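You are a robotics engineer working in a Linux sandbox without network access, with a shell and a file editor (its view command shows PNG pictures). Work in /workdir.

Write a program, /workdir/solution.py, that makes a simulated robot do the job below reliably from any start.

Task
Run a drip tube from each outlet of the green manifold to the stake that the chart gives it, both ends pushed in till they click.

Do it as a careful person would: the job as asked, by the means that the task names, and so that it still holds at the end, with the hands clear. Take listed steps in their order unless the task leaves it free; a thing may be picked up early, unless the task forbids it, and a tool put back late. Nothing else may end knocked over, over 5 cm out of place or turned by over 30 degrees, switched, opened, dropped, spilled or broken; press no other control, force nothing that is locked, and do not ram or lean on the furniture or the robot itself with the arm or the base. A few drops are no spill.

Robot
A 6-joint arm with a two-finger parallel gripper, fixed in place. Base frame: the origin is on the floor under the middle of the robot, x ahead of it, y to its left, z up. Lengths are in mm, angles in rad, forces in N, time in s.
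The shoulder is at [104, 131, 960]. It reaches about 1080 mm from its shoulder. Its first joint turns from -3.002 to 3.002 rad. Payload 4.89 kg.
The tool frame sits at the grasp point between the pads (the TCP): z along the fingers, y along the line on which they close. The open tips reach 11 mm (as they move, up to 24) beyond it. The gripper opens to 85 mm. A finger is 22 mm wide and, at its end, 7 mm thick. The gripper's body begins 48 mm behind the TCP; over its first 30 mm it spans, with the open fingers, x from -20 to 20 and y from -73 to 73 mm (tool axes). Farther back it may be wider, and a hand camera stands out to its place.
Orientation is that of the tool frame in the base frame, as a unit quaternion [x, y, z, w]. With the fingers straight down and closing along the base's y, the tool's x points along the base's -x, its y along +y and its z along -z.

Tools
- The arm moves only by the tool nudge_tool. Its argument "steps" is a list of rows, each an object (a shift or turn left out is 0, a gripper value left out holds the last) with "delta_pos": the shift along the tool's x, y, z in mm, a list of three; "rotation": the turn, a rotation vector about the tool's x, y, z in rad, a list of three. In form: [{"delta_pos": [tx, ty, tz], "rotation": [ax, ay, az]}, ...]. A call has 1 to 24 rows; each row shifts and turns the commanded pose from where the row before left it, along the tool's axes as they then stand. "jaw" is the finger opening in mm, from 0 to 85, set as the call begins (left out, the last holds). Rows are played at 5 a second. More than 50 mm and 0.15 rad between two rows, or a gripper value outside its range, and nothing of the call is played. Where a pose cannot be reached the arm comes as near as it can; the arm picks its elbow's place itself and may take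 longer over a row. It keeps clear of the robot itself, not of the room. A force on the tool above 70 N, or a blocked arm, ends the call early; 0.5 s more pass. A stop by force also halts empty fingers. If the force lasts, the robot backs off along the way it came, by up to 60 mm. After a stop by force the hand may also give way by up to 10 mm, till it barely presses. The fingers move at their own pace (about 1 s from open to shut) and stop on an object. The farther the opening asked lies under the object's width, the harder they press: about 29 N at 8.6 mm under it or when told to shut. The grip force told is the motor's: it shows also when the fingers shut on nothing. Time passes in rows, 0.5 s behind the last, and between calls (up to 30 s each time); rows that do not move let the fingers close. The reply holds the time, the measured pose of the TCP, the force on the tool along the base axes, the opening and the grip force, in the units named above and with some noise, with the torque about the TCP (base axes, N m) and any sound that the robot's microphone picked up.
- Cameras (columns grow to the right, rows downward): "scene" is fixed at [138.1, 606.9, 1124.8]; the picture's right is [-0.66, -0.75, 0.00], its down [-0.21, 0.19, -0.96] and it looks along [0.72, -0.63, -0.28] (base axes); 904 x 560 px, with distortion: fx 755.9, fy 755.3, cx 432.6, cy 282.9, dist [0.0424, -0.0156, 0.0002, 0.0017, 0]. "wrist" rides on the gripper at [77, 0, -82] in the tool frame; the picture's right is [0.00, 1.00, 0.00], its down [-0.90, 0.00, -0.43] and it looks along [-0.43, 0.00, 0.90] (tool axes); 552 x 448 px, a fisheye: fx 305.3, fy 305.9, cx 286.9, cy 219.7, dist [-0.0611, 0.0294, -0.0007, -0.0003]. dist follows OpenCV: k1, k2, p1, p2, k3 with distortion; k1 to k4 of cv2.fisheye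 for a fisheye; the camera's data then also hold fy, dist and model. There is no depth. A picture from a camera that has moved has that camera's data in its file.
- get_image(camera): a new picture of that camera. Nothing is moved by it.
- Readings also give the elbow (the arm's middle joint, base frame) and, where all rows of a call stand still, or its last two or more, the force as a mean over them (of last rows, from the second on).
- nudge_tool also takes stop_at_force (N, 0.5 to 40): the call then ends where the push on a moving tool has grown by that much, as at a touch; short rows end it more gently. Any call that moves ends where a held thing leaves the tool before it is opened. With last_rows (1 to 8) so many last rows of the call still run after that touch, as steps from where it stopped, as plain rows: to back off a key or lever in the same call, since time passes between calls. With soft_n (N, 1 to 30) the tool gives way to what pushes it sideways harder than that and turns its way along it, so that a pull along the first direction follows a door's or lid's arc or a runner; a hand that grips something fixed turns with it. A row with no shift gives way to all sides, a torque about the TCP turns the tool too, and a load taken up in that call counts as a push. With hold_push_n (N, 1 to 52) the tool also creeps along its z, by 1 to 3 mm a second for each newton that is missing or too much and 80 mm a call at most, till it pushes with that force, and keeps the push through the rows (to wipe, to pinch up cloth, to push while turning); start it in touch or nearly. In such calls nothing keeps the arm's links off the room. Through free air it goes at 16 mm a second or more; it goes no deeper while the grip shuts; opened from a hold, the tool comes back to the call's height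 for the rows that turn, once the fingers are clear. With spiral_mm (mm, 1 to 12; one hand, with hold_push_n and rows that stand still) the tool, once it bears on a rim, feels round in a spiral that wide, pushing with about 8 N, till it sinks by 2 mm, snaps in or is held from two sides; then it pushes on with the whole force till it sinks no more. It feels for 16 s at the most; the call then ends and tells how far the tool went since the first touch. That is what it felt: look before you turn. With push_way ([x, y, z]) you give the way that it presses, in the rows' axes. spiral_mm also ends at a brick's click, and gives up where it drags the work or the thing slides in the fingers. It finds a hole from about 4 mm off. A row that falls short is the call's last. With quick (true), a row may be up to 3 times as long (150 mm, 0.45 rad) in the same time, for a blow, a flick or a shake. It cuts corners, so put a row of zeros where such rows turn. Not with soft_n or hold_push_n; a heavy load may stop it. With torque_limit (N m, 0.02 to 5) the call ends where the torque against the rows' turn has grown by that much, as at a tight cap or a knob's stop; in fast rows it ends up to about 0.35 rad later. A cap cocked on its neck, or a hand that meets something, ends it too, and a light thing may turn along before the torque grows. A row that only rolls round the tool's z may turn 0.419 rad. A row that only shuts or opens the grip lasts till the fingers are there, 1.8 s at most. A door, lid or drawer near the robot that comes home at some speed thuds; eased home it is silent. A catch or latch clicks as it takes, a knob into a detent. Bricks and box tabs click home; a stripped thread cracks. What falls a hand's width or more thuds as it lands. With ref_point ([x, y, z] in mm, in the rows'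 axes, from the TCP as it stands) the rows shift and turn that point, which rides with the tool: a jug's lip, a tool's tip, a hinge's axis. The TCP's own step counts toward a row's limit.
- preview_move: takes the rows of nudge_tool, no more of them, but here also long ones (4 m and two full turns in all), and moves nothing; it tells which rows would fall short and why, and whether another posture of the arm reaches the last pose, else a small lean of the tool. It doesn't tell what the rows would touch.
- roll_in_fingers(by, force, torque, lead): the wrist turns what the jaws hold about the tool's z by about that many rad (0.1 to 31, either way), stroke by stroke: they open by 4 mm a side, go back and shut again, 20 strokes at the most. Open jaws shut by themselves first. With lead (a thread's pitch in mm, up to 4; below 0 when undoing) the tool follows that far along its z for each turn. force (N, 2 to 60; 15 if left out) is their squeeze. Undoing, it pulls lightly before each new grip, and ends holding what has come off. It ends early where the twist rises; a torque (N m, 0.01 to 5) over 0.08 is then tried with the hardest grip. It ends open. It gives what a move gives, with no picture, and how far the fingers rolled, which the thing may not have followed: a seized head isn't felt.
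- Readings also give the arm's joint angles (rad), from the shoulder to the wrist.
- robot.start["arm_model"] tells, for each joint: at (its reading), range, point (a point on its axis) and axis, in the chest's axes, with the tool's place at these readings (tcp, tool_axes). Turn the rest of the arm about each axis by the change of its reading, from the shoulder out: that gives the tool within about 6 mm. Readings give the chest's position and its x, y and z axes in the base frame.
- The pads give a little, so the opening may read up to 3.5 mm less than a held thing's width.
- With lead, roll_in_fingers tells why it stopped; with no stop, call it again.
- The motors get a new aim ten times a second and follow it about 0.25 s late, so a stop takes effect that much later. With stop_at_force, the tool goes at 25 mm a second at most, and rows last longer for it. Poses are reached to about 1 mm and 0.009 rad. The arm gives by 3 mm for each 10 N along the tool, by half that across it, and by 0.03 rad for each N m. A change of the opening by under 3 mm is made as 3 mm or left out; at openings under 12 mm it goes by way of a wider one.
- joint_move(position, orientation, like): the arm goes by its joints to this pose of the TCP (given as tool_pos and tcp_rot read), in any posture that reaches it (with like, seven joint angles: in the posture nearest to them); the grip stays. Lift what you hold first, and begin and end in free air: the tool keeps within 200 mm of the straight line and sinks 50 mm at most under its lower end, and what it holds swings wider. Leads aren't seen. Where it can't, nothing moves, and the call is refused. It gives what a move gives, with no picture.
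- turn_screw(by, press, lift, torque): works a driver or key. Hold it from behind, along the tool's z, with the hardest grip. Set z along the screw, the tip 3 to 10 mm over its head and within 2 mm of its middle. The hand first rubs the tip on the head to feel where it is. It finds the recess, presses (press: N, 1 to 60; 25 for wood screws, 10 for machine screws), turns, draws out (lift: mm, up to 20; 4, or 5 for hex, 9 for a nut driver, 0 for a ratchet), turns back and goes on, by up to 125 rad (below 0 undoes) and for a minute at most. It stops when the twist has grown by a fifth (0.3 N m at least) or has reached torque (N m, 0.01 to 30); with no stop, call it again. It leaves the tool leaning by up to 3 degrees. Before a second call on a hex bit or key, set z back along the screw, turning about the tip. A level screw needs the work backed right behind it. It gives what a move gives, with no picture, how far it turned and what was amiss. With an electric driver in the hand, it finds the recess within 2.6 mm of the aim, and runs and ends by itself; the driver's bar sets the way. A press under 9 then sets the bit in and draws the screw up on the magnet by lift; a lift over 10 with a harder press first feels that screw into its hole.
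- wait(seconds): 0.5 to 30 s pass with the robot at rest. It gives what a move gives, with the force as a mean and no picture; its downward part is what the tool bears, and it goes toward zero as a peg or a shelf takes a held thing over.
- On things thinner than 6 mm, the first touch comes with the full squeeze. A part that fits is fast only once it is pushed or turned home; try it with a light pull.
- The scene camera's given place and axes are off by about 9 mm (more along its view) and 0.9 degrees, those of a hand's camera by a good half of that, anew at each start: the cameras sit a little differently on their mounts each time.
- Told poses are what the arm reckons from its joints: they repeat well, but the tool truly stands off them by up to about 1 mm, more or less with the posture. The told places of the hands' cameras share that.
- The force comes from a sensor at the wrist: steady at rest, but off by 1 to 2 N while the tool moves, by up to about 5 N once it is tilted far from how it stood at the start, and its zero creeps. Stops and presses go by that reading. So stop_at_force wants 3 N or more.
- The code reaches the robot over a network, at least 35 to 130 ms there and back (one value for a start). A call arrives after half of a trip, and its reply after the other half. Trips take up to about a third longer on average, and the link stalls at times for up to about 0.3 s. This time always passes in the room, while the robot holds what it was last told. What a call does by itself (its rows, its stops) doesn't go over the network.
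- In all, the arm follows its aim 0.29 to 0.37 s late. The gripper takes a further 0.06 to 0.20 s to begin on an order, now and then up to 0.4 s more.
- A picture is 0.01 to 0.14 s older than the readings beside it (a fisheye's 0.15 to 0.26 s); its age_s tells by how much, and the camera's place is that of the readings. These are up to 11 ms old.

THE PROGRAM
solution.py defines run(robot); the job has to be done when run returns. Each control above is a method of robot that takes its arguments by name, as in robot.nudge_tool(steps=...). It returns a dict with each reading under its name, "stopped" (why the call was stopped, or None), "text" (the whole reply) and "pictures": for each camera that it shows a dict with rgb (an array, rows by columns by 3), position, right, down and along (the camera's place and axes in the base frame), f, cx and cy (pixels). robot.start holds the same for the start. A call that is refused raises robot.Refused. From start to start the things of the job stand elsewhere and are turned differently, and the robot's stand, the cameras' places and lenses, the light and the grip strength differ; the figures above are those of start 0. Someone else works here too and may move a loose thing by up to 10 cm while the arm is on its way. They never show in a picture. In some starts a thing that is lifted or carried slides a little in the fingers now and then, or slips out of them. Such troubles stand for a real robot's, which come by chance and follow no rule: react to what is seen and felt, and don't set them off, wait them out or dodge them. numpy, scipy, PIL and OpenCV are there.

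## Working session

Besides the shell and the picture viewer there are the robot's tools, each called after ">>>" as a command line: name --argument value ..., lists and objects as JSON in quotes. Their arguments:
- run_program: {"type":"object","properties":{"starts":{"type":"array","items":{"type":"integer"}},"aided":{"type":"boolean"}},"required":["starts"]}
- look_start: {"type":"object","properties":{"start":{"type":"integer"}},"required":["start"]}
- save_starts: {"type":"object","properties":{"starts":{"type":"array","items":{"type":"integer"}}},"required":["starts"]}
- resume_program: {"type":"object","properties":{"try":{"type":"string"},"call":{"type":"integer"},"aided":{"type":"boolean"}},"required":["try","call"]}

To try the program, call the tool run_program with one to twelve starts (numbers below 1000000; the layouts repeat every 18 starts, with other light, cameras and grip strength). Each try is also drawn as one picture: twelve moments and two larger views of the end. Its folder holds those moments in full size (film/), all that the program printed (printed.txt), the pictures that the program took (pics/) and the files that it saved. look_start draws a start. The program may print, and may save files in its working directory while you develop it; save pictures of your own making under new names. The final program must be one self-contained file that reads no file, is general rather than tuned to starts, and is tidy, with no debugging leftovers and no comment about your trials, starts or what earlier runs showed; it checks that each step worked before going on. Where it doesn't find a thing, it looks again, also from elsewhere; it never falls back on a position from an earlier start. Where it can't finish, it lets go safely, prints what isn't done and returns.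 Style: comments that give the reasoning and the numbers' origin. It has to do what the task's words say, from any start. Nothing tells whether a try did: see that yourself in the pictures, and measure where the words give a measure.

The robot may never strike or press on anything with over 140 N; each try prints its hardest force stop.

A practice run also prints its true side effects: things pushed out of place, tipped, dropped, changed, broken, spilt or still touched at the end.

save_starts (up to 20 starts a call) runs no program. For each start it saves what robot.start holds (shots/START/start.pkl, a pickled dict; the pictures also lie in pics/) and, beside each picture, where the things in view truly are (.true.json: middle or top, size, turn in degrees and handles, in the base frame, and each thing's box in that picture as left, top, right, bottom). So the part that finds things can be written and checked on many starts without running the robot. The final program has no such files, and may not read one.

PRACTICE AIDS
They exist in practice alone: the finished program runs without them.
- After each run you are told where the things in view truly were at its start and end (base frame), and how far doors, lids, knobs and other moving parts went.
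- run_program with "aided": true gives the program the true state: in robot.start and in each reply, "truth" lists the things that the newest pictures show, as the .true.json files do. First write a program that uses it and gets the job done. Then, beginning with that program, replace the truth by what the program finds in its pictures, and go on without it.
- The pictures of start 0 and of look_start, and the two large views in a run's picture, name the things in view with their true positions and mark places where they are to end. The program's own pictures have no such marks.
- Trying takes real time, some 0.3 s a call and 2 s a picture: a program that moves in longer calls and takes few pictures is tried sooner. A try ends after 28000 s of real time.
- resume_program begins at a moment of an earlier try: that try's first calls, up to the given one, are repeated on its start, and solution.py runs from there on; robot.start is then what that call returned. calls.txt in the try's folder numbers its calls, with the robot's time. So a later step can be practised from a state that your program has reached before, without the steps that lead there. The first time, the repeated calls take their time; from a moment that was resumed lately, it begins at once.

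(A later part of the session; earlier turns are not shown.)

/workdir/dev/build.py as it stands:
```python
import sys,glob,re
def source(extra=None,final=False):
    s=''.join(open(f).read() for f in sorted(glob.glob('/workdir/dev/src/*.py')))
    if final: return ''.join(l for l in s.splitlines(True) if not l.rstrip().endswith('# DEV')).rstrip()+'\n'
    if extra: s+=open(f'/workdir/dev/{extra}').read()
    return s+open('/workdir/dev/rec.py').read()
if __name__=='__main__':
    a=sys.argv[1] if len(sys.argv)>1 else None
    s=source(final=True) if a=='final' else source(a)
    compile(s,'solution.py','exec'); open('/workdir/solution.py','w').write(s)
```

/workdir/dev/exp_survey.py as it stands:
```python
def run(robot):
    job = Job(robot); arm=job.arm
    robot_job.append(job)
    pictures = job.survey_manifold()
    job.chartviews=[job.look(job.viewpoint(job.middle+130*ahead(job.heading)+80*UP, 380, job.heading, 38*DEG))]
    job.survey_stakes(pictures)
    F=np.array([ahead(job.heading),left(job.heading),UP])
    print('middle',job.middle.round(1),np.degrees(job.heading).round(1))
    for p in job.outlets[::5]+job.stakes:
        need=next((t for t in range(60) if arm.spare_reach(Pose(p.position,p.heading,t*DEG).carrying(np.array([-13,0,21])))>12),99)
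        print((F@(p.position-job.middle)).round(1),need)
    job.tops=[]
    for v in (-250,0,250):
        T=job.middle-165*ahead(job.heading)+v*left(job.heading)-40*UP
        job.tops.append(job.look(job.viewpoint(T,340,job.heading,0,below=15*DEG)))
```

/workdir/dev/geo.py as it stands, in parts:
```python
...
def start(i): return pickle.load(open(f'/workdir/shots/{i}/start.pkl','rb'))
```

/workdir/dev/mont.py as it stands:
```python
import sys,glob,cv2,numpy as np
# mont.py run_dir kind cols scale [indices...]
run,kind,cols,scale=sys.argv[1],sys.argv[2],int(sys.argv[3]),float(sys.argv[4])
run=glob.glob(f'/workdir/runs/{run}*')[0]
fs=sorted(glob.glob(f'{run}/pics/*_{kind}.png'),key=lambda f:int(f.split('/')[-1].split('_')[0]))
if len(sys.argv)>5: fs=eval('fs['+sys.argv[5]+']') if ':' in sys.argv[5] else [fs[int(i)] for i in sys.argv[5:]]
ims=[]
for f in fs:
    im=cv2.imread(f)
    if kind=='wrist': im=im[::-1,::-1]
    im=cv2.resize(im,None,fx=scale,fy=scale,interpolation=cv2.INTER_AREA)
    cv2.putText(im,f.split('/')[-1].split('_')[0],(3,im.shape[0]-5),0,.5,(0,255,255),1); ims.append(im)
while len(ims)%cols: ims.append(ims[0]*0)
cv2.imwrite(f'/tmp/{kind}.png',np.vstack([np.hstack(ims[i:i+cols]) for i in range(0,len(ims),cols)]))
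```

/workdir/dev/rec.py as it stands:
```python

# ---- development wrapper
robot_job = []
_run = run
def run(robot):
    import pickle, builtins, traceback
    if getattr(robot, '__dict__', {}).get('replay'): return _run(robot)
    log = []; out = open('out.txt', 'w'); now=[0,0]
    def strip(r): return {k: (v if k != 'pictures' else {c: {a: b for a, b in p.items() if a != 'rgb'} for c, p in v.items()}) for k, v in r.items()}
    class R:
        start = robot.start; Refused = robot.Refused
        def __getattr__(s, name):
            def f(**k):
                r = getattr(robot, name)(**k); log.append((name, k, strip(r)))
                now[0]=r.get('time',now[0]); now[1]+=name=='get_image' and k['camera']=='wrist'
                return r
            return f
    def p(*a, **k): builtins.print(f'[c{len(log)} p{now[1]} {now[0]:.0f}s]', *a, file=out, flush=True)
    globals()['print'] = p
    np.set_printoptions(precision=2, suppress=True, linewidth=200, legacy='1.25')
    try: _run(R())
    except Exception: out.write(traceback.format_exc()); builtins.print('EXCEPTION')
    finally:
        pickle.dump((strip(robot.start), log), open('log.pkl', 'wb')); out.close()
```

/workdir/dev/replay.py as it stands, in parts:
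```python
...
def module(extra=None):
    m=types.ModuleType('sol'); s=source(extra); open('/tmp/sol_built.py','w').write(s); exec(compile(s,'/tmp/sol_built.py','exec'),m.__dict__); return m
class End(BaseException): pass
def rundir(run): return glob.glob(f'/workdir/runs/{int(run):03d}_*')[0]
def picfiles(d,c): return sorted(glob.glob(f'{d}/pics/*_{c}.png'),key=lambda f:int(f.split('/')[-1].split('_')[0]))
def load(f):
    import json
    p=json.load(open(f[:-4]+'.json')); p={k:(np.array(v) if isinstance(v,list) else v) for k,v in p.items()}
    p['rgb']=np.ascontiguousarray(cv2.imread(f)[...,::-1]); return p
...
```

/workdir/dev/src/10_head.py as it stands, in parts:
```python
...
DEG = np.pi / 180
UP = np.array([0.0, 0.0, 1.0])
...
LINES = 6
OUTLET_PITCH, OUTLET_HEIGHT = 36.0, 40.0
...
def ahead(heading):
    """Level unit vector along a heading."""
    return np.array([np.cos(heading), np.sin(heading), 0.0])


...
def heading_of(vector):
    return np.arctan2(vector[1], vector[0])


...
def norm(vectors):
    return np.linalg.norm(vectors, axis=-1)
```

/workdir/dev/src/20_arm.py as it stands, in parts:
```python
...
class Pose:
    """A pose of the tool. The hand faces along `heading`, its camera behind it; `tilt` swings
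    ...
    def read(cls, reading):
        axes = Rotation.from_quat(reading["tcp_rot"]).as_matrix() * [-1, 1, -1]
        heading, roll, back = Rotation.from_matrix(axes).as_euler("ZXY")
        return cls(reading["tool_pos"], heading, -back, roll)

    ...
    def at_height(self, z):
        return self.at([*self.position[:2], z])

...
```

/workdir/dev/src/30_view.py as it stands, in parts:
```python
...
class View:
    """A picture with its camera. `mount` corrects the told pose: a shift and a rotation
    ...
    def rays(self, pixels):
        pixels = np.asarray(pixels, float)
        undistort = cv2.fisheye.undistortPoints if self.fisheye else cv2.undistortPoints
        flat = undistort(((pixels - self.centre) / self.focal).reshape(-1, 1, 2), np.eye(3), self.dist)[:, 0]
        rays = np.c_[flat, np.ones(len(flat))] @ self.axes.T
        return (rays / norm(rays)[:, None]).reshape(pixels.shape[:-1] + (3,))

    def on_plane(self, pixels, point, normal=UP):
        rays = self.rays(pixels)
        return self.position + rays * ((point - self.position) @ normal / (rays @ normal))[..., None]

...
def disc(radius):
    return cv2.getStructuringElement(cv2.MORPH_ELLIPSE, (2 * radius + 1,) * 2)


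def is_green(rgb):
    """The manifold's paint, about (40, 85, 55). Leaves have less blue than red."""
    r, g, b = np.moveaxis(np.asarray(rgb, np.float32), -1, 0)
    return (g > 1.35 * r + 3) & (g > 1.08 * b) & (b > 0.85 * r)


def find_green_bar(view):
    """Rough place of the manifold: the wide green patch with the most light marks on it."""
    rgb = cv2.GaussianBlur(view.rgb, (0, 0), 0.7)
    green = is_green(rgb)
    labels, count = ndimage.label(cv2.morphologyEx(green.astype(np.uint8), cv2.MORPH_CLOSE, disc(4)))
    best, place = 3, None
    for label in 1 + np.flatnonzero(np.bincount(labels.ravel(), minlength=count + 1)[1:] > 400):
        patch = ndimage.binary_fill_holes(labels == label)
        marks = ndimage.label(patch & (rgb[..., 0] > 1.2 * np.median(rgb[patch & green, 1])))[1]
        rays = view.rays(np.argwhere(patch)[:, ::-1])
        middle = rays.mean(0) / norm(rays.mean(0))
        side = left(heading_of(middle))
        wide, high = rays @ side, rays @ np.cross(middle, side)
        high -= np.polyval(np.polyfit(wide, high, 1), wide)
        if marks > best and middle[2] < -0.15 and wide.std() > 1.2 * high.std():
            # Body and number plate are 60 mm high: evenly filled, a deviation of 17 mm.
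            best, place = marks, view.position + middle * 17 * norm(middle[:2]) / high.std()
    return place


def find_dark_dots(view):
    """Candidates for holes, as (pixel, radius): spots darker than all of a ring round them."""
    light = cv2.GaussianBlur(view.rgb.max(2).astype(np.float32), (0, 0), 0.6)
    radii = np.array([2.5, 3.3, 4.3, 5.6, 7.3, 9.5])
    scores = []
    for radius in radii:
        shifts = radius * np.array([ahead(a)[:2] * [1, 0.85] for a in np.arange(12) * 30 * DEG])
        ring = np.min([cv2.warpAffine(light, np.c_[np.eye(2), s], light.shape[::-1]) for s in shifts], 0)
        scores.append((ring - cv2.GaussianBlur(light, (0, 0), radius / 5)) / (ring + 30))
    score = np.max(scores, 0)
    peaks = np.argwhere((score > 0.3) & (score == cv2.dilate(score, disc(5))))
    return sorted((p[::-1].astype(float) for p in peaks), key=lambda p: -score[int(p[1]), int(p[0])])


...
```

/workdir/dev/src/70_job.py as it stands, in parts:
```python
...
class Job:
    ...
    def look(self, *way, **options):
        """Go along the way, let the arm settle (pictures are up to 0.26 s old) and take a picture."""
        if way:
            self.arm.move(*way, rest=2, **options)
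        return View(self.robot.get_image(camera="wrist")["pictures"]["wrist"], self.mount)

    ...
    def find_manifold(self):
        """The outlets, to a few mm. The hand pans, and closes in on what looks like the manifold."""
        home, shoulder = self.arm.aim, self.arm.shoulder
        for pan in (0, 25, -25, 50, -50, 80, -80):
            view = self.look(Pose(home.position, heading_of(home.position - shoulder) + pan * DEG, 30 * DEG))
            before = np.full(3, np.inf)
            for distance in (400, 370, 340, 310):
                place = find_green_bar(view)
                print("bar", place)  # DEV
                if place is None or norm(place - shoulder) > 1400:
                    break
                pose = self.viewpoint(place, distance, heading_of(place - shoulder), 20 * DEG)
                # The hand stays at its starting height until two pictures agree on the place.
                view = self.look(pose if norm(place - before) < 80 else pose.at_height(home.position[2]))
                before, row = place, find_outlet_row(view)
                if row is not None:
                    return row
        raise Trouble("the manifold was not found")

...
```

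View /tmp/wrist.png

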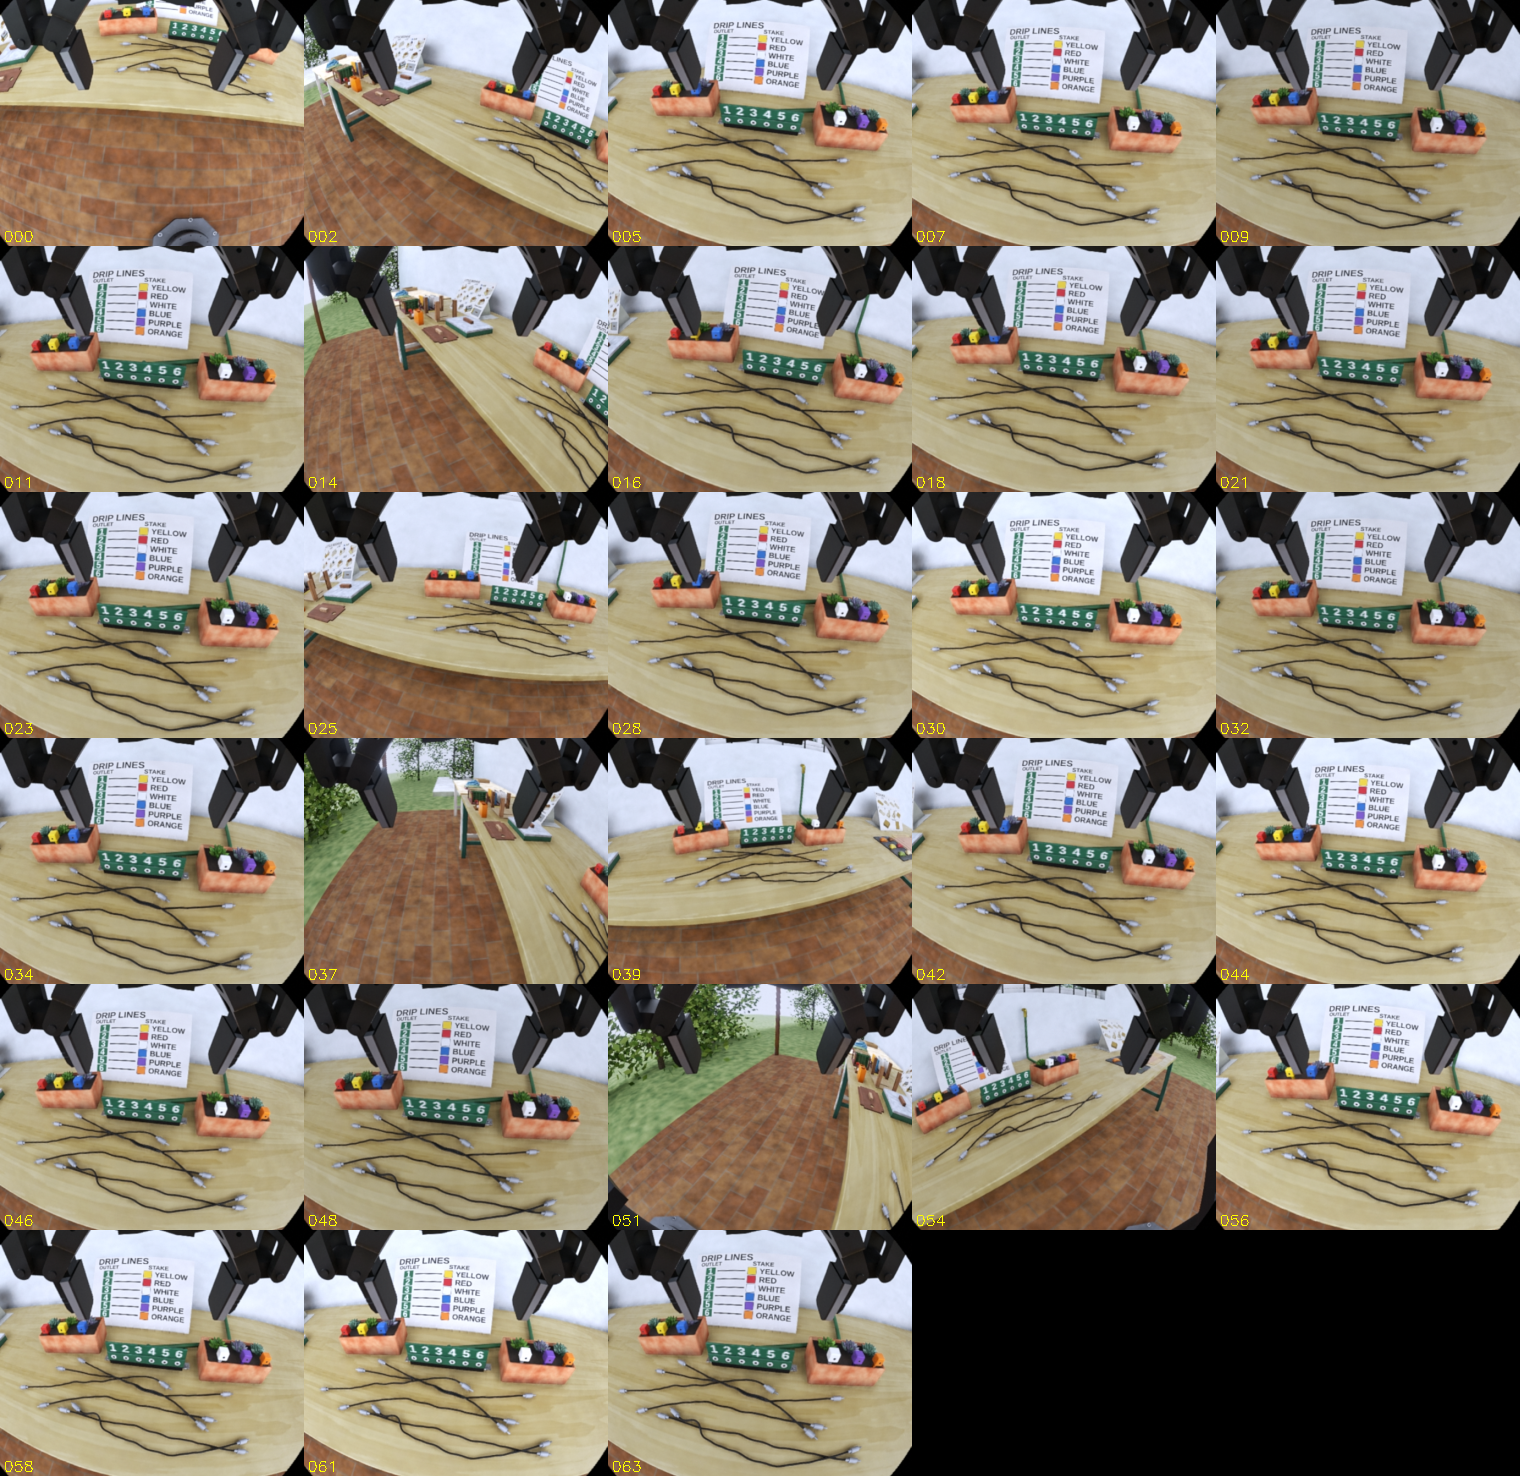

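```bash
cd /workdir/dev; python3 - <<'EOF'
s=open('src/30_view.py').read()
a=s.index('def find_green_bar'); b=s.index('def find_dark_dots')
s=s[:a]+'''def find_green_bar(view):
    """Rough place of the manifold, or None: the green patch that encloses the most white marks
    (a number and a ring for each outlet). Their spread gives the distance."""
    rgb = cv2.GaussianBlur(view.rgb, (0, 0), 0.7)
    green = is_green(rgb)
    labels, count = ndimage.label(cv2.morphologyEx(green.astype(np.uint8), cv2.MORPH_CLOSE, disc(4)))
    most, place = LINES, None
    for label in 1 + np.flatnonzero(np.bincount(labels.ravel(), minlength=count + 1)[1:] > 400):
        patch = ndimage.binary_fill_holes(labels == label)
        white = rgb.min(2) > 1.25 * np.median(rgb[patch & green, 1])
        marks, found = ndimage.label(white & ndimage.binary_erosion(patch), np.ones((3, 3)))
        kept = 1 + np.flatnonzero(np.bincount(marks.ravel(), minlength=found + 1)[1:] > 0.003 * patch.sum())
        if len(kept) <= most:
            continue
        pixels = np.array(ndimage.center_of_mass(white, marks, kept))[:, ::-1]
        if view.rays(pixels)[:, 2].max() > -0.15:
            continue
        level = view.on_plane(pixels, view.position - UP) - view.position
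        spread = np.sqrt(np.linalg.eigvalsh(np.cov(level[:, :2].T, bias=True)))
        if spread[1] > 1.5 * spread[0]:
            most = len(kept)
            place = view.position + level.mean(0) * OUTLET_PITCH * np.arange(LINES).std() / spread[1]
    return place


'''+s[b:]
s=s.replace("Candidates for holes, as (pixel, radius): spots","Pixels that may be holes, best first: spots")
open('src/30_view.py','w').write(s)
s=open('src/70_job.py').read()
s=s.replace('''        for pan in (0, 25, -25, 50, -50, 80, -80):
            view = self.look(Pose(home.position, heading_of(home.position - shoulder) + pan * DEG, 30 * DEG))
''','''        # The scene camera is aimed at the work from about a metre, so the pan begins there.
        scene = self.robot.start["pictures"]["scene"]
        likely = heading_of(scene["position"] + 1000 * np.array(scene["along"]) - home.position)
        for pan in (0, 25, -25, 50, -50, 80, -80):
            view = self.look(Pose(home.position, likely + pan * DEG, 30 * DEG))
''').replace("(400, 370, 340, 310)","(380, 320, 280, 250)")
open('src/70_job.py','w').write(s)
s=open('replay.py').read()
s=s.replace("def rundir(run): return glob.glob(f'/workdir/runs/{int(run):03d}_*')[0]","""def rundir(run):
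    a=str(run).split('_')
    return glob.glob(f'/workdir/runs/{int(a[0]):03d}_'+(f'start{a[1]}' if len(a)>1 else '*'))[0]""")
open('replay.py','w').write(s)
s=open('mont.py').read()
s=s.replace("run=glob.glob(f'/workdir/runs/{run}*')[0]","from replay import rundir\nrun=rundir(run)").replace("for f in fs:\n","for f in fs:\n    ix=allf.index(f)\n").replace("if len(sys.argv)>5","allf=list(fs)\nif len(sys.argv)>5").replace("cv2.putText(im,f.split('/')[-1].split('_')[0]","cv2.putText(im,'p%d'%ix")
open('mont.py','w').write(s)
EOF
python3 -c "
from replay import *
m=module('exp_survey.py')
for r in ('6_1','6_5','6_13'):
  for f in picfiles(rundir(r),'wrist')[:8]:
    v=m.View(load(f)); print(r,f[-14:],m.find_green_bar(v))
for i in range(18):
    s=pickle.load(open(f'/workdir/shots/{i}/start.pkl','rb')); p=s['pictures']['scene']
    print(i,p['position']+1000*p['along'],m.find_green_bar(m.View(s['pictures']['wrist'])))
"; python3 build.py exp_survey.py
```

```text
6_1 /000_wrist.png [883.18  87.   796.69]
6_1 /002_wrist.png [873.73  91.06 792.56]
6_1 /004_wrist.png [879.79  85.46 793.9 ]
6_1 /006_wrist.png [879.99  85.71 793.81]
6_1 /009_wrist.png [879.91  85.7  793.64]
6_1 /011_wrist.png [880.42  85.44 793.61]
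6_1 /013_wrist.png [898.59 103.88 770.57]
6_1 /016_wrist.png [879.53  85.98 793.86]
6_5 /000_wrist.png [1091.52   31.55  698.37]
6_5 /002_wrist.png [910.61  61.51 806.26]
6_5 /005_wrist.png [910.03  59.79 804.53]
6_5 /007_wrist.png [909.99  59.75 804.54]
6_5 /009_wrist.png [909.93  59.92 804.59]
6_5 /011_wrist.png [909.98  59.39 804.62]
6_5 /014_wrist.png None
6_5 /016_wrist.png [911.14  59.85 804.61]
6_13 /000_wrist.png [817.66 593.41 643.95]
6_13 /002_wrist.png None
6_13 /005_wrist.png None
6_13 /007_wrist.png None
6_13 /009_wrist.png None
6_13 /012_wrist.png None
6_13 /014_wrist.png [560.37 540.46 801.63]
6_13 /017_wrist.png [582.61 545.64 790.68]
0 [857.9 -27.4 842.6] [911.89  50.56 790.52]
1 [779.2 179.8 830.4] [883.18  87.   796.69]
2 [ 700.3 -161.8  839.3] None
3 [787.  -92.2 822.8] None
4 [816.4 153.8 810.2] None
5 [608.7 -14.6 950. ] [1091.52   31.55  698.37]
6 [ 532.4 -239.7  825.4] None
7 [779.9  35.3 836.4] [973.83 222.63 717.56]
8 [733.8  56.7 809.3] None
9 [700.9  -0.7 799.3] None
10 [691.  -21.5 835.9] None
11 [831.1 -27.  790.7] None
12 [ 774.3 -134.8  823.3] None
13 [540.6 405.1 843.2] [817.66 593.41 643.95]
14 [ 765.9 -176.9  800.4] None
15 [ 780.6 -170.8  811.5] None
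16 [752.4 -30.3 851. ] [841.41  41.25 768.05]
17 [728.2 -41.5 824.9] [827.67  47.05 793.7 ]
```

```bash
cd /workdir/dev; python3 - <<'EOF'
s=open('src/70_job.py').read()
s=s.replace('''        likely = heading_of(scene["position"] + 1000 * np.array(scene["along"]) - home.position)
        for pan in (0, 25, -25, 50, -50, 80, -80):
            view = self.look(Pose(home.position, likely + pan * DEG, 30 * DEG))
''','''        likely = scene["position"] + 1000 * np.array(scene["along"]) - shoulder
        for pan in (0, 20, -20, 40, -40, 65, -65):
            heading = heading_of(likely) + pan * DEG
            position = shoulder + np.clip(norm(likely[:2]) - 100, 400, 620) * ahead(heading)
            view = self.look(Pose(position, heading, 22 * DEG).at_height(home.position[2]))
''')
open('src/70_job.py','w').write(s)
EOF
python3 build.py exp_survey.py
```

```text
(no output)
```

>>> run_program --starts '[0,1,2,3,4,5,6,7,8]'

```text
start 0: the program ran to its end; ended at 48 s after 40 calls; force stops 0; side effects: none; picture: runs/007_start0/film.png
truly, at the start (base frame, mm): drip tube middle [715.0, -48.0, 739.0]; tube connector middle [726.0, 183.0, 743.0], turned 9.0 degrees; tube connector middle [700.0, -278.0, 743.0], turned -180.0 degrees; drip tube middle [694.0, 64.0, 739.0]; tube connector middle [706.0, 291.0, 743.0], turned -167.0 degrees; tube connector middle [643.0, -161.0, 743.0], turned -13.0 degrees; drip tube middle [807.0, 2.0, 743.0]; tube connector middle [787.0, 232.0, 743.0], turned -166.0 degrees; tube connector middle [836.0, -226.0, 743.0], turned -2.0 degrees; drip tube middle [880.0, 228.0, 739.0]; tube connector middle [776.0, 421.0, 743.0], turned -145.0 degrees; tube connector middle [888.0, 5.0, 743.0], turned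 -9.0 degrees; drip tube middle [794.0, 95.0, 739.0]; tube connector middle [768.0, 325.0, 743.0], turned 19.0 degrees; tube connector middle [801.0, -135.0, 743.0], turned 131.0 degrees; drip tube middle [849.0, 76.0, 739.0]
truly, at the end (base frame, mm): drip tube middle [715.0, -48.0, 739.0]; tube connector middle [726.0, 183.0, 743.0], turned 9.0 degrees; tube connector middle [700.0, -278.0, 743.0], turned -180.0 degrees; drip tube middle [694.0, 64.0, 739.0]; tube connector middle [706.0, 291.0, 743.0], turned -167.0 degrees; tube connector middle [643.0, -161.0, 743.0], turned -13.0 degrees; drip tube middle [807.0, 2.0, 743.0]; tube connector middle [787.0, 232.0, 743.0], turned -166.0 degrees; tube connector middle [836.0, -226.0, 743.0], turned -2.0 degrees; drip tube middle [880.0, 228.0, 739.0]; tube connector middle [776.0, 421.0, 743.0], turned -145.0 degrees; tube connector middle [888.0, 5.0, 743.0], turned -9.0 degrees; drip tube middle [794.0, 95.0, 739.0]; tube connector middle [768.0, 325.0, 743.0], turned 19.0 degrees; tube connector middle [801.0, -135.0, 743.0], turned 131.0 degrees; drip tube middle [849.0, 76.0, 739.0]

start 1: the program ran to its end; ended at 48 s after 40 calls; force stops 0; side effects: none; picture: runs/007_start1/film.png
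truly, at the start (base frame, mm): drip tube middle [588.0, 98.0, 735.0]; tube connector middle [635.0, 311.0, 739.0], turned -30.0 degrees; tube connector middle [648.0, -115.0, 739.0], turned -146.0 degrees; drip tube middle [782.0, 197.0, 735.0]; tube connector middle [701.0, 413.0, 738.0], turned 112.0 degrees; tube connector middle [862.0, -20.0, 738.0], turned -178.0 degrees; drip tube middle [713.0, 62.0, 735.0]; tube connector middle [660.0, 284.0, 738.0], turned 5.0 degrees; tube connector middle [749.0, -164.0, 738.0], turned -169.0 degrees; drip tube middle [763.0, 89.0, 735.0]; tube connector middle [709.0, 312.0, 738.0], turned 45.0 degrees; tube connector middle [773.0, -140.0, 738.0], turned 142.0 degrees; drip tube middle [796.0, -19.0, 735.0]; tube connector middle [779.0, 211.0, 744.0], turned 95.0 degrees; tube connector middle [814.0, -249.0, 738.0], turned 28.0 degrees; drip tube middle [782.0, 61.0, 741.0]
truly, at the end (base frame, mm): drip tube middle [588.0, 98.0, 735.0]; tube connector middle [635.0, 311.0, 739.0], turned -30.0 degrees; tube connector middle [648.0, -115.0, 739.0], turned -146.0 degrees; drip tube middle [782.0, 197.0, 735.0]; tube connector middle [701.0, 413.0, 738.0], turned 112.0 degrees; tube connector middle [862.0, -20.0, 738.0], turned -178.0 degrees; drip tube middle [713.0, 62.0, 735.0]; tube connector middle [660.0, 284.0, 738.0], turned 5.0 degrees; tube connector middle [749.0, -164.0, 738.0], turned -169.0 degrees; drip tube middle [763.0, 89.0, 735.0]; tube connector middle [709.0, 312.0, 738.0], turned 45.0 degrees; tube connector middle [773.0, -140.0, 738.0], turned 142.0 degrees; drip tube middle [796.0, -19.0, 735.0]; tube connector middle [779.0, 211.0, 744.0], turned 95.0 degrees; tube connector middle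 [814.0, -249.0, 738.0], turned 28.0 degrees; drip tube middle [782.0, 61.0, 741.0]

start 2: the program ran to its end; ended at 48 s after 38 calls; force stops 0; side effects: none; picture: runs/007_start2/film.png
truly, at the start (base frame, mm): drip tube middle [643.0, -141.0, 735.0]; tube connector middle [624.0, 87.0, 737.0], turned -172.0 degrees; tube connector middle [675.0, -370.0, 737.0], turned 2.0 degrees; drip tube middle [631.0, -57.0, 734.0]; tube connector middle [574.0, 162.0, 737.0], turned -170.0 degrees; tube connector middle [619.0, -283.0, 737.0], turned 147.0 degrees; drip tube middle [729.0, -147.0, 735.0]; tube connector middle [668.0, 73.0, 737.0], turned -141.0 degrees; tube connector middle [738.0, -374.0, 737.0], turned -4.0 degrees; drip tube middle [715.0, 21.0, 734.0]; tube connector middle [721.0, 252.0, 737.0], turned 35.0 degrees; tube connector middle [710.0, -210.0, 737.0], turned 82.0 degrees; drip tube middle [741.0, -35.0, 736.0]; tube connector middle [768.0, 193.0, 737.0], turned 172.0 degrees; tube connector middle [761.0, -261.0, 737.0], turned 13.0 degrees; drip tube middle [761.0, 50.0, 735.0]
truly, at the end (base frame, mm): drip tube middle [643.0, -141.0, 735.0]; tube connector middle [624.0, 87.0, 737.0], turned -172.0 degrees; tube connector middle [675.0, -370.0, 737.0], turned 2.0 degrees; drip tube middle [631.0, -57.0, 734.0]; tube connector middle [574.0, 162.0, 737.0], turned -170.0 degrees; tube connector middle [619.0, -283.0, 737.0], turned 147.0 degrees; drip tube middle [729.0, -147.0, 735.0]; tube connector middle [668.0, 73.0, 737.0], turned -141.0 degrees; tube connector middle [738.0, -374.0, 737.0], turned -4.0 degrees; drip tube middle [715.0, 21.0, 734.0]; tube connector middle [721.0, 252.0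, 737.0], turned 35.0 degrees; tube connector middle [710.0, -210.0, 737.0], turned 82.0 degrees; drip tube middle [741.0, -35.0, 736.0]; tube connector middle [768.0, 193.0, 737.0], turned 172.0 degrees; tube connector middle [761.0, -261.0, 737.0], turned 13.0 degrees; drip tube middle [761.0, 50.0, 735.0]

start 3: the program ran to its end; ended at 52 s after 40 calls; force stops 0; side effects: none; picture: runs/007_start3/film.png
truly, at the start (base frame, mm): drip tube middle [643.0, -108.0, 743.0]; tube connector middle [608.0, 117.0, 746.0], turned 63.0 degrees; tube connector middle [741.0, -312.0, 746.0], turned -155.0 degrees; drip tube middle [710.0, 74.0, 743.0]; tube connector middle [690.0, 305.0, 746.0], turned 147.0 degrees; tube connector middle [727.0, -156.0, 746.0], turned 166.0 degrees; drip tube middle [851.0, -142.0, 743.0]; tube connector middle [866.0, 88.0, 746.0], turned 94.0 degrees; tube connector middle [845.0, -373.0, 746.0], turned 55.0 degrees; drip tube middle [853.0, 95.0, 744.0]; tube connector middle [836.0, 322.0, 746.0], turned -2.0 degrees; tube connector middle [874.0, -133.0, 746.0], turned -157.0 degrees; drip tube middle [760.0, -40.0, 743.0]; tube connector middle [732.0, 189.0, 746.0], turned 82.0 degrees; tube connector middle [804.0, -266.0, 746.0], turned 33.0 degrees; drip tube middle [827.0, -1.0, 743.0]
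truly, at the end (base frame, mm): drip tube middle [643.0, -108.0, 743.0]; tube connector middle [608.0, 117.0, 746.0], turned 63.0 degrees; tube connector middle [741.0, -312.0, 746.0], turned -155.0 degrees; drip tube middle [710.0, 74.0, 743.0]; tube connector middle [690.0, 305.0, 746.0], turned 147.0 degrees; tube connector middle [727.0, -156.0, 746.0], turned 166.0 degrees; drip tube middle [851.0, -142.0, 743.0]; tube connector middle [866.0, 88.0, 746.0], turned 94.0 degrees; tube connector middle [845.0, -373.0, 746.0], turned 55.0 degrees; drip tube middle [853.0, 95.0, 744.0]; tube connector middle [836.0, 322.0, 746.0], turned -2.0 degrees; tube connector middle [874.0, -133.0, 746.0], turned -157.0 degrees; drip tube middle [760.0, -40.0, 743.0]; tube connector middle [732.0, 189.0, 746.0], turned 82.0 degrees; tube connector middle [804.0, -266.0, 746.0], turned 33.0 degrees; drip tube middle [827.0, -1.0, 743.0]

start 4: the program ran to its end; ended at 31 s after 21 calls; force stops 0; side effects: none; picture: runs/007_start4/film.png
truly, at the start (base frame, mm): drip tube middle [721.0, -13.0, 738.0]; tube connector middle [688.0, 211.0, 740.0], turned -155.0 degrees; tube connector middle [673.0, -227.0, 740.0], turned -32.0 degrees; drip tube middle [707.0, 91.0, 736.0]; tube connector middle [730.0, 321.0, 740.0], turned 126.0 degrees; tube connector middle [681.0, -138.0, 740.0], turned 154.0 degrees; drip tube middle [778.0, -48.0, 737.0]; tube connector middle [754.0, 181.0, 740.0], turned 12.0 degrees; tube connector middle [783.0, -275.0, 740.0], turned -161.0 degrees; drip tube middle [905.0, 91.0, 736.0]; tube connector middle [907.0, 322.0, 740.0], turned 159.0 degrees; tube connector middle [902.0, -140.0, 740.0], turned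 5.0 degrees; drip tube middle [834.0, -32.0, 738.0]; tube connector middle [887.0, 189.0, 740.0], turned -22.0 degrees; tube connector middle [848.0, -257.0, 740.0], turned -168.0 degrees; drip tube middle [832.0, 135.0, 737.0]
truly, at the end (base frame, mm): drip tube middle [721.0, -13.0, 738.0]; tube connector middle [688.0, 211.0, 740.0], turned -155.0 degrees; tube connector middle [673.0, -227.0, 740.0], turned -32.0 degrees; drip tube middle [707.0, 91.0, 736.0]; tube connector middle [730.0, 321.0, 740.0], turned 126.0 degrees; tube connector middle [681.0, -138.0, 740.0], turned 154.0 degrees; drip tube middle [778.0, -48.0, 737.0]; tube connector middle [754.0, 181.0, 740.0], turned 12.0 degrees; tube connector middle [783.0, -275.0, 740.0], turned -161.0 degrees; drip tube middle [905.0, 91.0, 736.0]; tube connector middle [907.0, 322.0, 740.0], turned 159.0 degrees; tube connector middle [902.0, -140.0, 740.0], turned 5.0 degrees; drip tube middle [834.0, -32.0, 738.0]; tube connector middle [887.0, 189.0, 740.0], turned -22.0 degrees; tube connector middle [848.0, -257.0, 740.0], turned -168.0 degrees; drip tube middle [832.0, 135.0, 737.0]
EXCEPTION

start 5: the program ran to its end; ended at 50 s after 40 calls; force stops 0; side effects: none; picture: runs/007_start5/film.png
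truly, at the start (base frame, mm): drip tube middle [711.0, 41.0, 743.0]; tube connector middle [745.0, 269.0, 746.0], turned 116.0 degrees; tube connector middle [651.0, -182.0, 747.0], turned 141.0 degrees; drip tube middle [841.0, 226.0, 746.0]; tube connector middle [790.0, 451.0, 747.0], turned 13.0 degrees; tube connector middle [848.0, 6.0, 747.0], turned 162.0 degrees; drip tube middle [689.0, 33.0, 746.0]; tube connector middle [761.0, 236.0, 747.0], turned -67.0 degrees; tube connector middle [677.0, -190.0, 747.0], turned -146.0 degrees; drip tube middle [782.0, 120.0, 743.0]; tube connector middle [744.0, 340.0, 746.0], turned -163.0 degrees; tube connector middle [747.0, -105.0, 747.0], turned 11.0 degrees; drip tube middle [847.0, 56.0, 746.0]; tube connector middle [925.0, 271.0, 747.0], turned -62.0 degrees; tube connector middle [821.0, -170.0, 747.0], turned 178.0 degrees; drip tube middle [840.0, 112.0, 746.0]
truly, at the end (base frame, mm): drip tube middle [711.0, 41.0, 743.0]; tube connector middle [745.0, 269.0, 746.0], turned 116.0 degrees; tube connector middle [651.0, -182.0, 747.0], turned 141.0 degrees; drip tube middle [841.0, 226.0, 746.0]; tube connector middle [790.0, 451.0, 747.0], turned 13.0 degrees; tube connector middle [848.0, 6.0, 747.0], turned 162.0 degrees; drip tube middle [689.0, 33.0, 746.0]; tube connector middle [761.0, 236.0, 747.0], turned -67.0 degrees; tube connector middle [677.0, -190.0, 747.0], turned -146.0 degrees; drip tube middle [782.0, 120.0, 743.0]; tube connector middle [744.0, 340.0, 746.0], turned -163.0 degrees; tube connector middle [747.0, -105.0, 747.0], turned 11.0 degrees; drip tube middle [847.0, 56.0, 746.0]; tube connector middle [925.0, 271.0, 747.0], turned -62.0 degrees; tube connector middle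 [821.0, -170.0, 747.0], turned 178.0 degrees; drip tube middle [840.0, 112.0, 746.0]

start 6: the program ran to its end; ended at 39 s after 32 calls; force stops 0; side effects: none; picture: runs/007_start6/film.png
truly, at the start (base frame, mm): drip tube middle [431.0, -356.0, 746.0]; tube connector middle [372.0, -136.0, 749.0], turned -159.0 degrees; tube connector middle [416.0, -580.0, 749.0], turned -21.0 degrees; drip tube middle [459.0, -359.0, 746.0]; tube connector middle [459.0, -128.0, 749.0], turned 112.0 degrees; tube connector middle [440.0, -588.0, 749.0], turned 42.0 degrees; drip tube middle [527.0, -434.0, 747.0]; tube connector middle [541.0, -206.0, 749.0], turned 6.0 degrees; tube connector middle [513.0, -646.0, 751.0], turned -35.0 degrees; drip tube middle [515.0, -235.0, 747.0]; tube connector middle [565.0, -11.0, 749.0], turned 167.0 degrees; tube connector middle [480.0, -461.0, 749.0], turned -1.0 degrees; drip tube middle [522.0, -343.0, 747.0]; tube connector middle [517.0, -112.0, 749.0], turned 3.0 degrees; tube connector middle [546.0, -572.0, 749.0], turned -117.0 degrees; drip tube middle [581.0, -270.0, 746.0]
truly, at the end (base frame, mm): drip tube middle [431.0, -356.0, 746.0]; tube connector middle [372.0, -136.0, 749.0], turned -159.0 degrees; tube connector middle [416.0, -580.0, 749.0], turned -21.0 degrees; drip tube middle [459.0, -359.0, 746.0]; tube connector middle [459.0, -128.0, 749.0], turned 112.0 degrees; tube connector middle [440.0, -588.0, 749.0], turned 42.0 degrees; drip tube middle [527.0, -434.0, 747.0]; tube connector middle [541.0, -206.0, 749.0], turned 6.0 degrees; tube connector middle [513.0, -646.0, 751.0], turned -35.0 degrees; drip tube middle [515.0, -235.0, 747.0]; tube connector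 middle [565.0, -11.0, 749.0], turned 167.0 degrees; tube connector middle [480.0, -461.0, 749.0], turned -1.0 degrees; drip tube middle [522.0, -343.0, 747.0]; tube connector middle [517.0, -112.0, 749.0], turned 3.0 degrees; tube connector middle [546.0, -572.0, 749.0], turned -117.0 degrees; drip tube middle [581.0, -270.0, 746.0]
EXCEPTION

start 7: the program ran to its end; ended at 32 s after 21 calls; force stops 0; side effects: none; picture: runs/007_start7/film.png
truly, at the start (base frame, mm): drip tube middle [621.0, 19.0, 737.0]; tube connector middle [642.0, 247.0, 740.0], turned 144.0 degrees; tube connector middle [642.0, -209.0, 740.0], turned -177.0 degrees; drip tube middle [683.0, 197.0, 737.0]; tube connector middle [639.0, 419.0, 740.0], turned 35.0 degrees; tube connector middle [656.0, -28.0, 740.0], turned 156.0 degrees; drip tube middle [754.0, 81.0, 737.0]; tube connector middle [731.0, 311.0, 740.0], turned 110.0 degrees; tube connector middle [777.0, -149.0, 740.0], turned 115.0 degrees; drip tube middle [744.0, 215.0, 739.0]; tube connector middle [652.0, 424.0, 740.0], turned 31.0 degrees; tube connector middle [796.0, -4.0, 740.0], turned -159.0 degrees; drip tube middle [841.0, 0.0, 737.0]; tube connector middle [845.0, 230.0, 740.0], turned 118.0 degrees; tube connector middle [809.0, -228.0, 740.0], turned 5.0 degrees; drip tube middle [829.0, 196.0, 737.0]
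truly, at the end (base frame, mm): drip tube middle [621.0, 19.0, 737.0]; tube connector middle [642.0, 247.0, 740.0], turned 144.0 degrees; tube connector middle [642.0, -209.0, 740.0], turned -177.0 degrees; drip tube middle [683.0, 197.0, 737.0]; tube connector middle [639.0, 419.0, 740.0], turned 35.0 degrees; tube connector middle [656.0, -28.0, 740.0], turned 156.0 degrees; drip tube middle [754.0, 81.0, 737.0]; tube connector middle [731.0, 311.0, 740.0], turned 110.0 degrees; tube connector middle [777.0, -149.0, 740.0], turned 115.0 degrees; drip tube middle [744.0, 215.0, 739.0]; tube connector middle [652.0, 424.0, 740.0], turned 31.0 degrees; tube connector middle [796.0, -4.0, 740.0], turned -159.0 degrees; drip tube middle [841.0, 0.0, 737.0]; tube connector middle [845.0, 230.0, 740.0], turned 118.0 degrees; tube connector middle [809.0, -228.0, 740.0], turned 5.0 degrees; drip tube middle [829.0, 196.0, 737.0]
EXCEPTION

start 8: the program ran to its end; ended at 57 s after 48 calls; force stops 0; side effects: none; picture: runs/007_start8/film.png
truly, at the start (base frame, mm): drip tube middle [750.0, -10.0, 745.0]; tube connector middle [759.0, 221.0, 748.0], turned 42.0 degrees; tube connector middle [741.0, -241.0, 748.0], turned 166.0 degrees; drip tube middle [629.0, 265.0, 745.0]; tube connector middle [716.0, 474.0, 748.0], turned 155.0 degrees; tube connector middle [617.0, 43.0, 748.0], turned -173.0 degrees; drip tube middle [678.0, -49.0, 745.0]; tube connector middle [660.0, 180.0, 748.0], turned -173.0 degrees; tube connector middle [688.0, -279.0, 748.0], turned 158.0 degrees; drip tube middle [725.0, 196.0, 745.0]; tube connector middle [737.0, 427.0, 748.0], turned 27.0 degrees; tube connector middle [713.0, -35.0, 748.0],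 turned 51.0 degrees; drip tube middle [771.0, 46.0, 749.0]; tube connector middle [679.0, 234.0, 749.0], turned 3.0 degrees; tube connector middle [775.0, -180.0, 748.0], turned -167.0 degrees; drip tube middle [774.0, 121.0, 745.0]
truly, at the end (base frame, mm): drip tube middle [750.0, -10.0, 745.0]; tube connector middle [759.0, 221.0, 748.0], turned 42.0 degrees; tube connector middle [741.0, -241.0, 748.0], turned 166.0 degrees; drip tube middle [629.0, 265.0, 745.0]; tube connector middle [716.0, 474.0, 748.0], turned 155.0 degrees; tube connector middle [617.0, 43.0, 748.0], turned -173.0 degrees; drip tube middle [678.0, -49.0, 745.0]; tube connector middle [660.0, 180.0, 748.0], turned -173.0 degrees; tube connector middle [688.0, -279.0, 748.0], turned 158.0 degrees; drip tube middle [725.0, 196.0, 745.0]; tube connector middle [737.0, 427.0, 748.0], turned 27.0 degrees; tube connector middle [713.0, -35.0, 748.0], turned 51.0 degrees; drip tube middle [771.0, 46.0, 749.0]; tube connector middle [679.0, 234.0, 749.0], turned 3.0 degrees; tube connector middle [775.0, -180.0, 748.0], turned -167.0 degrees; drip tube middle [774.0, 121.0, 745.0]
```

```bash
cd /workdir; for r in runs/007*; do echo $r; grep -c bar $r/out.txt; grep -E "rows" $r/out.txt; grep adjust $r/out.txt | tail -1; grep -vE "adjust|bar|rows" $r/out.txt | sed 's/^\[[^]]*\]//' | tr '\n' ' '; echo; done
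```

```text
runs/007_start0
2
[c20 p10 22s] rows seen 5
[c34 p17 40s] adjust [-1.94 -1.22 -0.1 ] [-0.39 -0.54  0.23] [7, 4, 6, 8, 8, 3, 7, 4, 5, 3, 4, 3, 5] 0.57 0.15
 middle [911.5  43.2 776. ] 2.1  [ 0.5 90.1 -0.1] 0  [ -0.7 -89.9  -0. ] 0  [ 43.4 334.   62.2] 13  [ 34.4 262.5  62.2] 6  [ 25.2 191.1  62.2] 0  [ -17.1 -194.    62. ] 0  [ -26.1 -265.4   62.3] 0  [ -35.  -336.8   62.4] 0 
runs/007_start1
2
[c20 p10 23s] rows seen 4
[c34 p17 40s] adjust [-2.02  1.65 11.97] [-0.4  -0.26  0.02] [7, 5, 6, 8, 7, 3, 7, 4, 4, 3, 4, 3, 3] 0.8 0.13
 middle [890.   82.7 771.8] 6.2  [-0.4 90.1 -0.1] 0  [  0.3 -90.    0.1] 0  [ 13.7 338.7  61.9] 2  [ 24.5 267.4  62. ] 0  [ 35.4 196.3  62.2] 0  [ -25.9 -195.8   61.9] 0  [ -27.9 -267.9   62.3] 0  [ -29.6 -339.7   62.3] 0 
runs/007_start2
1
[c18 p9 22s] rows seen 5
[c32 p16 40s] adjust [-2.74 -8.12  1.04] [-0.44  0.07  0.15] [8, 3, 7, 8, 7, 4, 6, 4, 5, 3, 4, 3, 5] 0.64 0.15
 middle [851.5 -40.4 770.7] -4.1  [-0.  90.  -0.1] 0  [  0.1 -90.   -0. ] 0  [-30.9 332.8  62.1] 0  [-24.3 261.1  62.1] 0  [-17.7 189.5  62.2] 0  [ -30.1 -200.    62.1] 0  [ -20.8 -271.4   62. ] 0  [ -11.6 -342.8   61.9] 0 
runs/007_start3
2
[c20 p10 25s] rows seen 5
[c34 p17 44s] adjust [-8.95  1.2  -3.55] [-0.26 -0.15  0.18] [8, 3, 6, 8, 8, 4, 6, 4, 5, 3, 3, 3, 5] 0.6 0.15
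 middle [900.8 -22.5 779.4] 0.9  [ 0.3 90.2 -0.2] 0  [ -0.4 -90.   -0. ] 0  [ 13.6 341.8  61.6] 1  [ 10.  269.7  61.8] 0  [  6.2 197.8  62.1] 0  [ -17.  -183.3   62. ] 0  [ -12.5 -255.4   62. ] 0  [  -8.  -327.3   62.2] 2 
runs/007_start4
10
Traceback (most recent call last):   File "solution.py", line 504, in run     try: _run(R())          ~~~~^^^^^   File "solution.py", line 472, in run     pictures = job.survey_manifold()   File "solution.py", line 429, in survey_manifold     row = self.find_manifold()   File "solution.py", line 425, in find_manifold     raise Trouble("the manifold was not found") <run_path>.Trouble: the manifold was not found 
runs/007_start5
2
[c20 p10 24s] rows seen 5
[c34 p17 42s] adjust [ 5.5  -2.28  5.49] [ 0.24 -0.16  0.25] [7, 4, 6, 8, 8, 2, 7, 4, 5, 3, 4, 3, 5] 0.65 0.16
 middle [908.3  64.5 780.8] -4.6  [ 0.3 90.2 -0.1] 0  [ -0.5 -90.    0. ] 0  [ 22.1 340.4  61.9] 21  [ 29.9 268.6  61.8] 14  [ 37.  197.1  62.3] 8  [ -22.9 -202.2   61.8] 0  [ -22.2 -274.4   62. ] 0  [ -21.3 -346.2   62.1] 0 
runs/007_start6
15
Traceback (most recent call last):   File "solution.py", line 504, in run     try: _run(R())          ~~~~^^^^^   File "solution.py", line 472, in run     pictures = job.survey_manifold()   File "solution.py", line 429, in survey_manifold     row = self.find_manifold()   File "solution.py", line 425, in find_manifold     raise Trouble("the manifold was not found") <run_path>.Trouble: the manifold was not found 
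runs/007_start7
10
Traceback (most recent call last):   File "solution.py", line 504, in run     try: _run(R())          ~~~~^^^^^   File "solution.py", line 472, in run     pictures = job.survey_manifold()   File "solution.py", line 429, in survey_manifold     row = self.find_manifold()   File "solution.py", line 425, in find_manifold     raise Trouble("the manifold was not found") <run_path>.Trouble: the manifold was not found 
runs/007_start8
6
[c28 p14 32s] rows seen 4
[c42 p21 49s] adjust [-1.05  0.01 -2.03] [-0.44 -0.09  0.  ] [7, 4, 6, 8, 8, 3, 7, 4, 5, 3, 4, 3, 5] 0.48 0.15
 middle [816.5 104.8 781.4] 5.3  [-0.4 89.9 -0. ] 0  [  0.1 -90.2   0. ] 0  [ 13.  338.1  62. ] 0  [ 16.8 266.1  62.2] 0  [ 20.8 194.4  62.2] 0  [ -18.3 -195.8   61.9] 0  [ -13.7 -267.9   62. ] 0  [  -9.  -339.7   62.1] 0 
```

```bash
cd /workdir/dev; grep -h bar ../runs/007_start[4678]/out.txt | head -22 | tr '\n' ' '; python3 -c "
from replay import *
m=module('exp_survey.py')
rows=[]
for r,i in (('7_4',2),('7_6',2),('7_7',2),('7_8',2)):
    v=m.View(load(picfiles(rundir(r),'wrist')[i])); rgb=cv2.GaussianBlur(v.rgb,(0,0),.7); g=m.is_green(rgb)
    im=v.rgb.copy()
    for p in m.find_dark_dots(v): im[int(p[1]),int(p[0])]=(255,0,0)
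    print(np.median(rgb[g],0), rgb[220,280:290])
    a=np.hstack([im[150:290,180:390],np.repeat(g[150:290,180:390,None],3,2)*np.uint8(255)])[::-1,::-1]
    rows.append(cv2.resize(a,None,fx=1.7,fy=1.7,interpolation=cv2.INTER_NEAREST))
cv2.imwrite('/tmp/a.png',np.vstack([np.hstack(rows[:2]),np.hstack(rows[2:])])[...,::-1])
" | tr '\n' ' '
```

```text
[c2 p1 2s] bar None [c4 p2 4s] bar [908.15  42.54 800.66] [c6 p3 7s] bar None [c8 p4 9s] bar [905.39  17.45 820.58] [c10 p5 11s] bar None [c12 p6 15s] bar None [c14 p7 19s] bar [1118.21  161.39  623.35] [c16 p8 23s] bar None [c18 p9 28s] bar None [c21 p10 31s] bar None [c2 p1 2s] bar [ 606.18 -323.3   826.48] [c4 p2 4s] bar [ 645.92 -362.6   787.28] [c6 p3 6s] bar [ 627.47 -334.53  803.19] [c8 p4 7s] bar [ 619.79 -327.    814.42] [c12 p6 12s] bar [ 664.22 -381.84  760.31] [c14 p7 14s] bar None [c16 p8 16s] bar [ 624.62 -342.52  800.68] [c18 p9 18s] bar None [c20 p10 21s] bar None [c22 p11 25s] bar [ 817.31 -403.35  669.81] [c24 p12 28s] bar [ 789.97 -200.69  915.04] [c26 p13 30s] bar None [37. 69. 58.] [[176 140 106]  [176 139 106]  [175 139 106]  [175 140 106]  [175 140 105]  [175 139 105]  [175 139 106]  [175 139 105]  [175 138 105]  [175 137 103]] [46. 86. 56.] [[ 34  68  45]  [ 31  66  43]  [ 29  67  43]  [ 31  72  46]  [ 34  77  49]  [ 38  82  53]  [ 52  92  64]  [ 85 119  93]  [134 159 137]  [170 188 169]] [48. 89. 61.] [[200 128 102]  [202 128 100]  [204 128  99]  [203 126  95]  [203 124  92]  [205 124  92]  [205 123  90]  [206 121  88]  [207 120  87]  [208 119  87]] [46. 82. 57.] [[156 126  84]  [157 128  84]  [158 128  84]  [158 127  83]  [159 128  84]  [160 128  84]  [160 128  84]  [158 127  83]  [157 126  83]  [157 127  85]] 
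```

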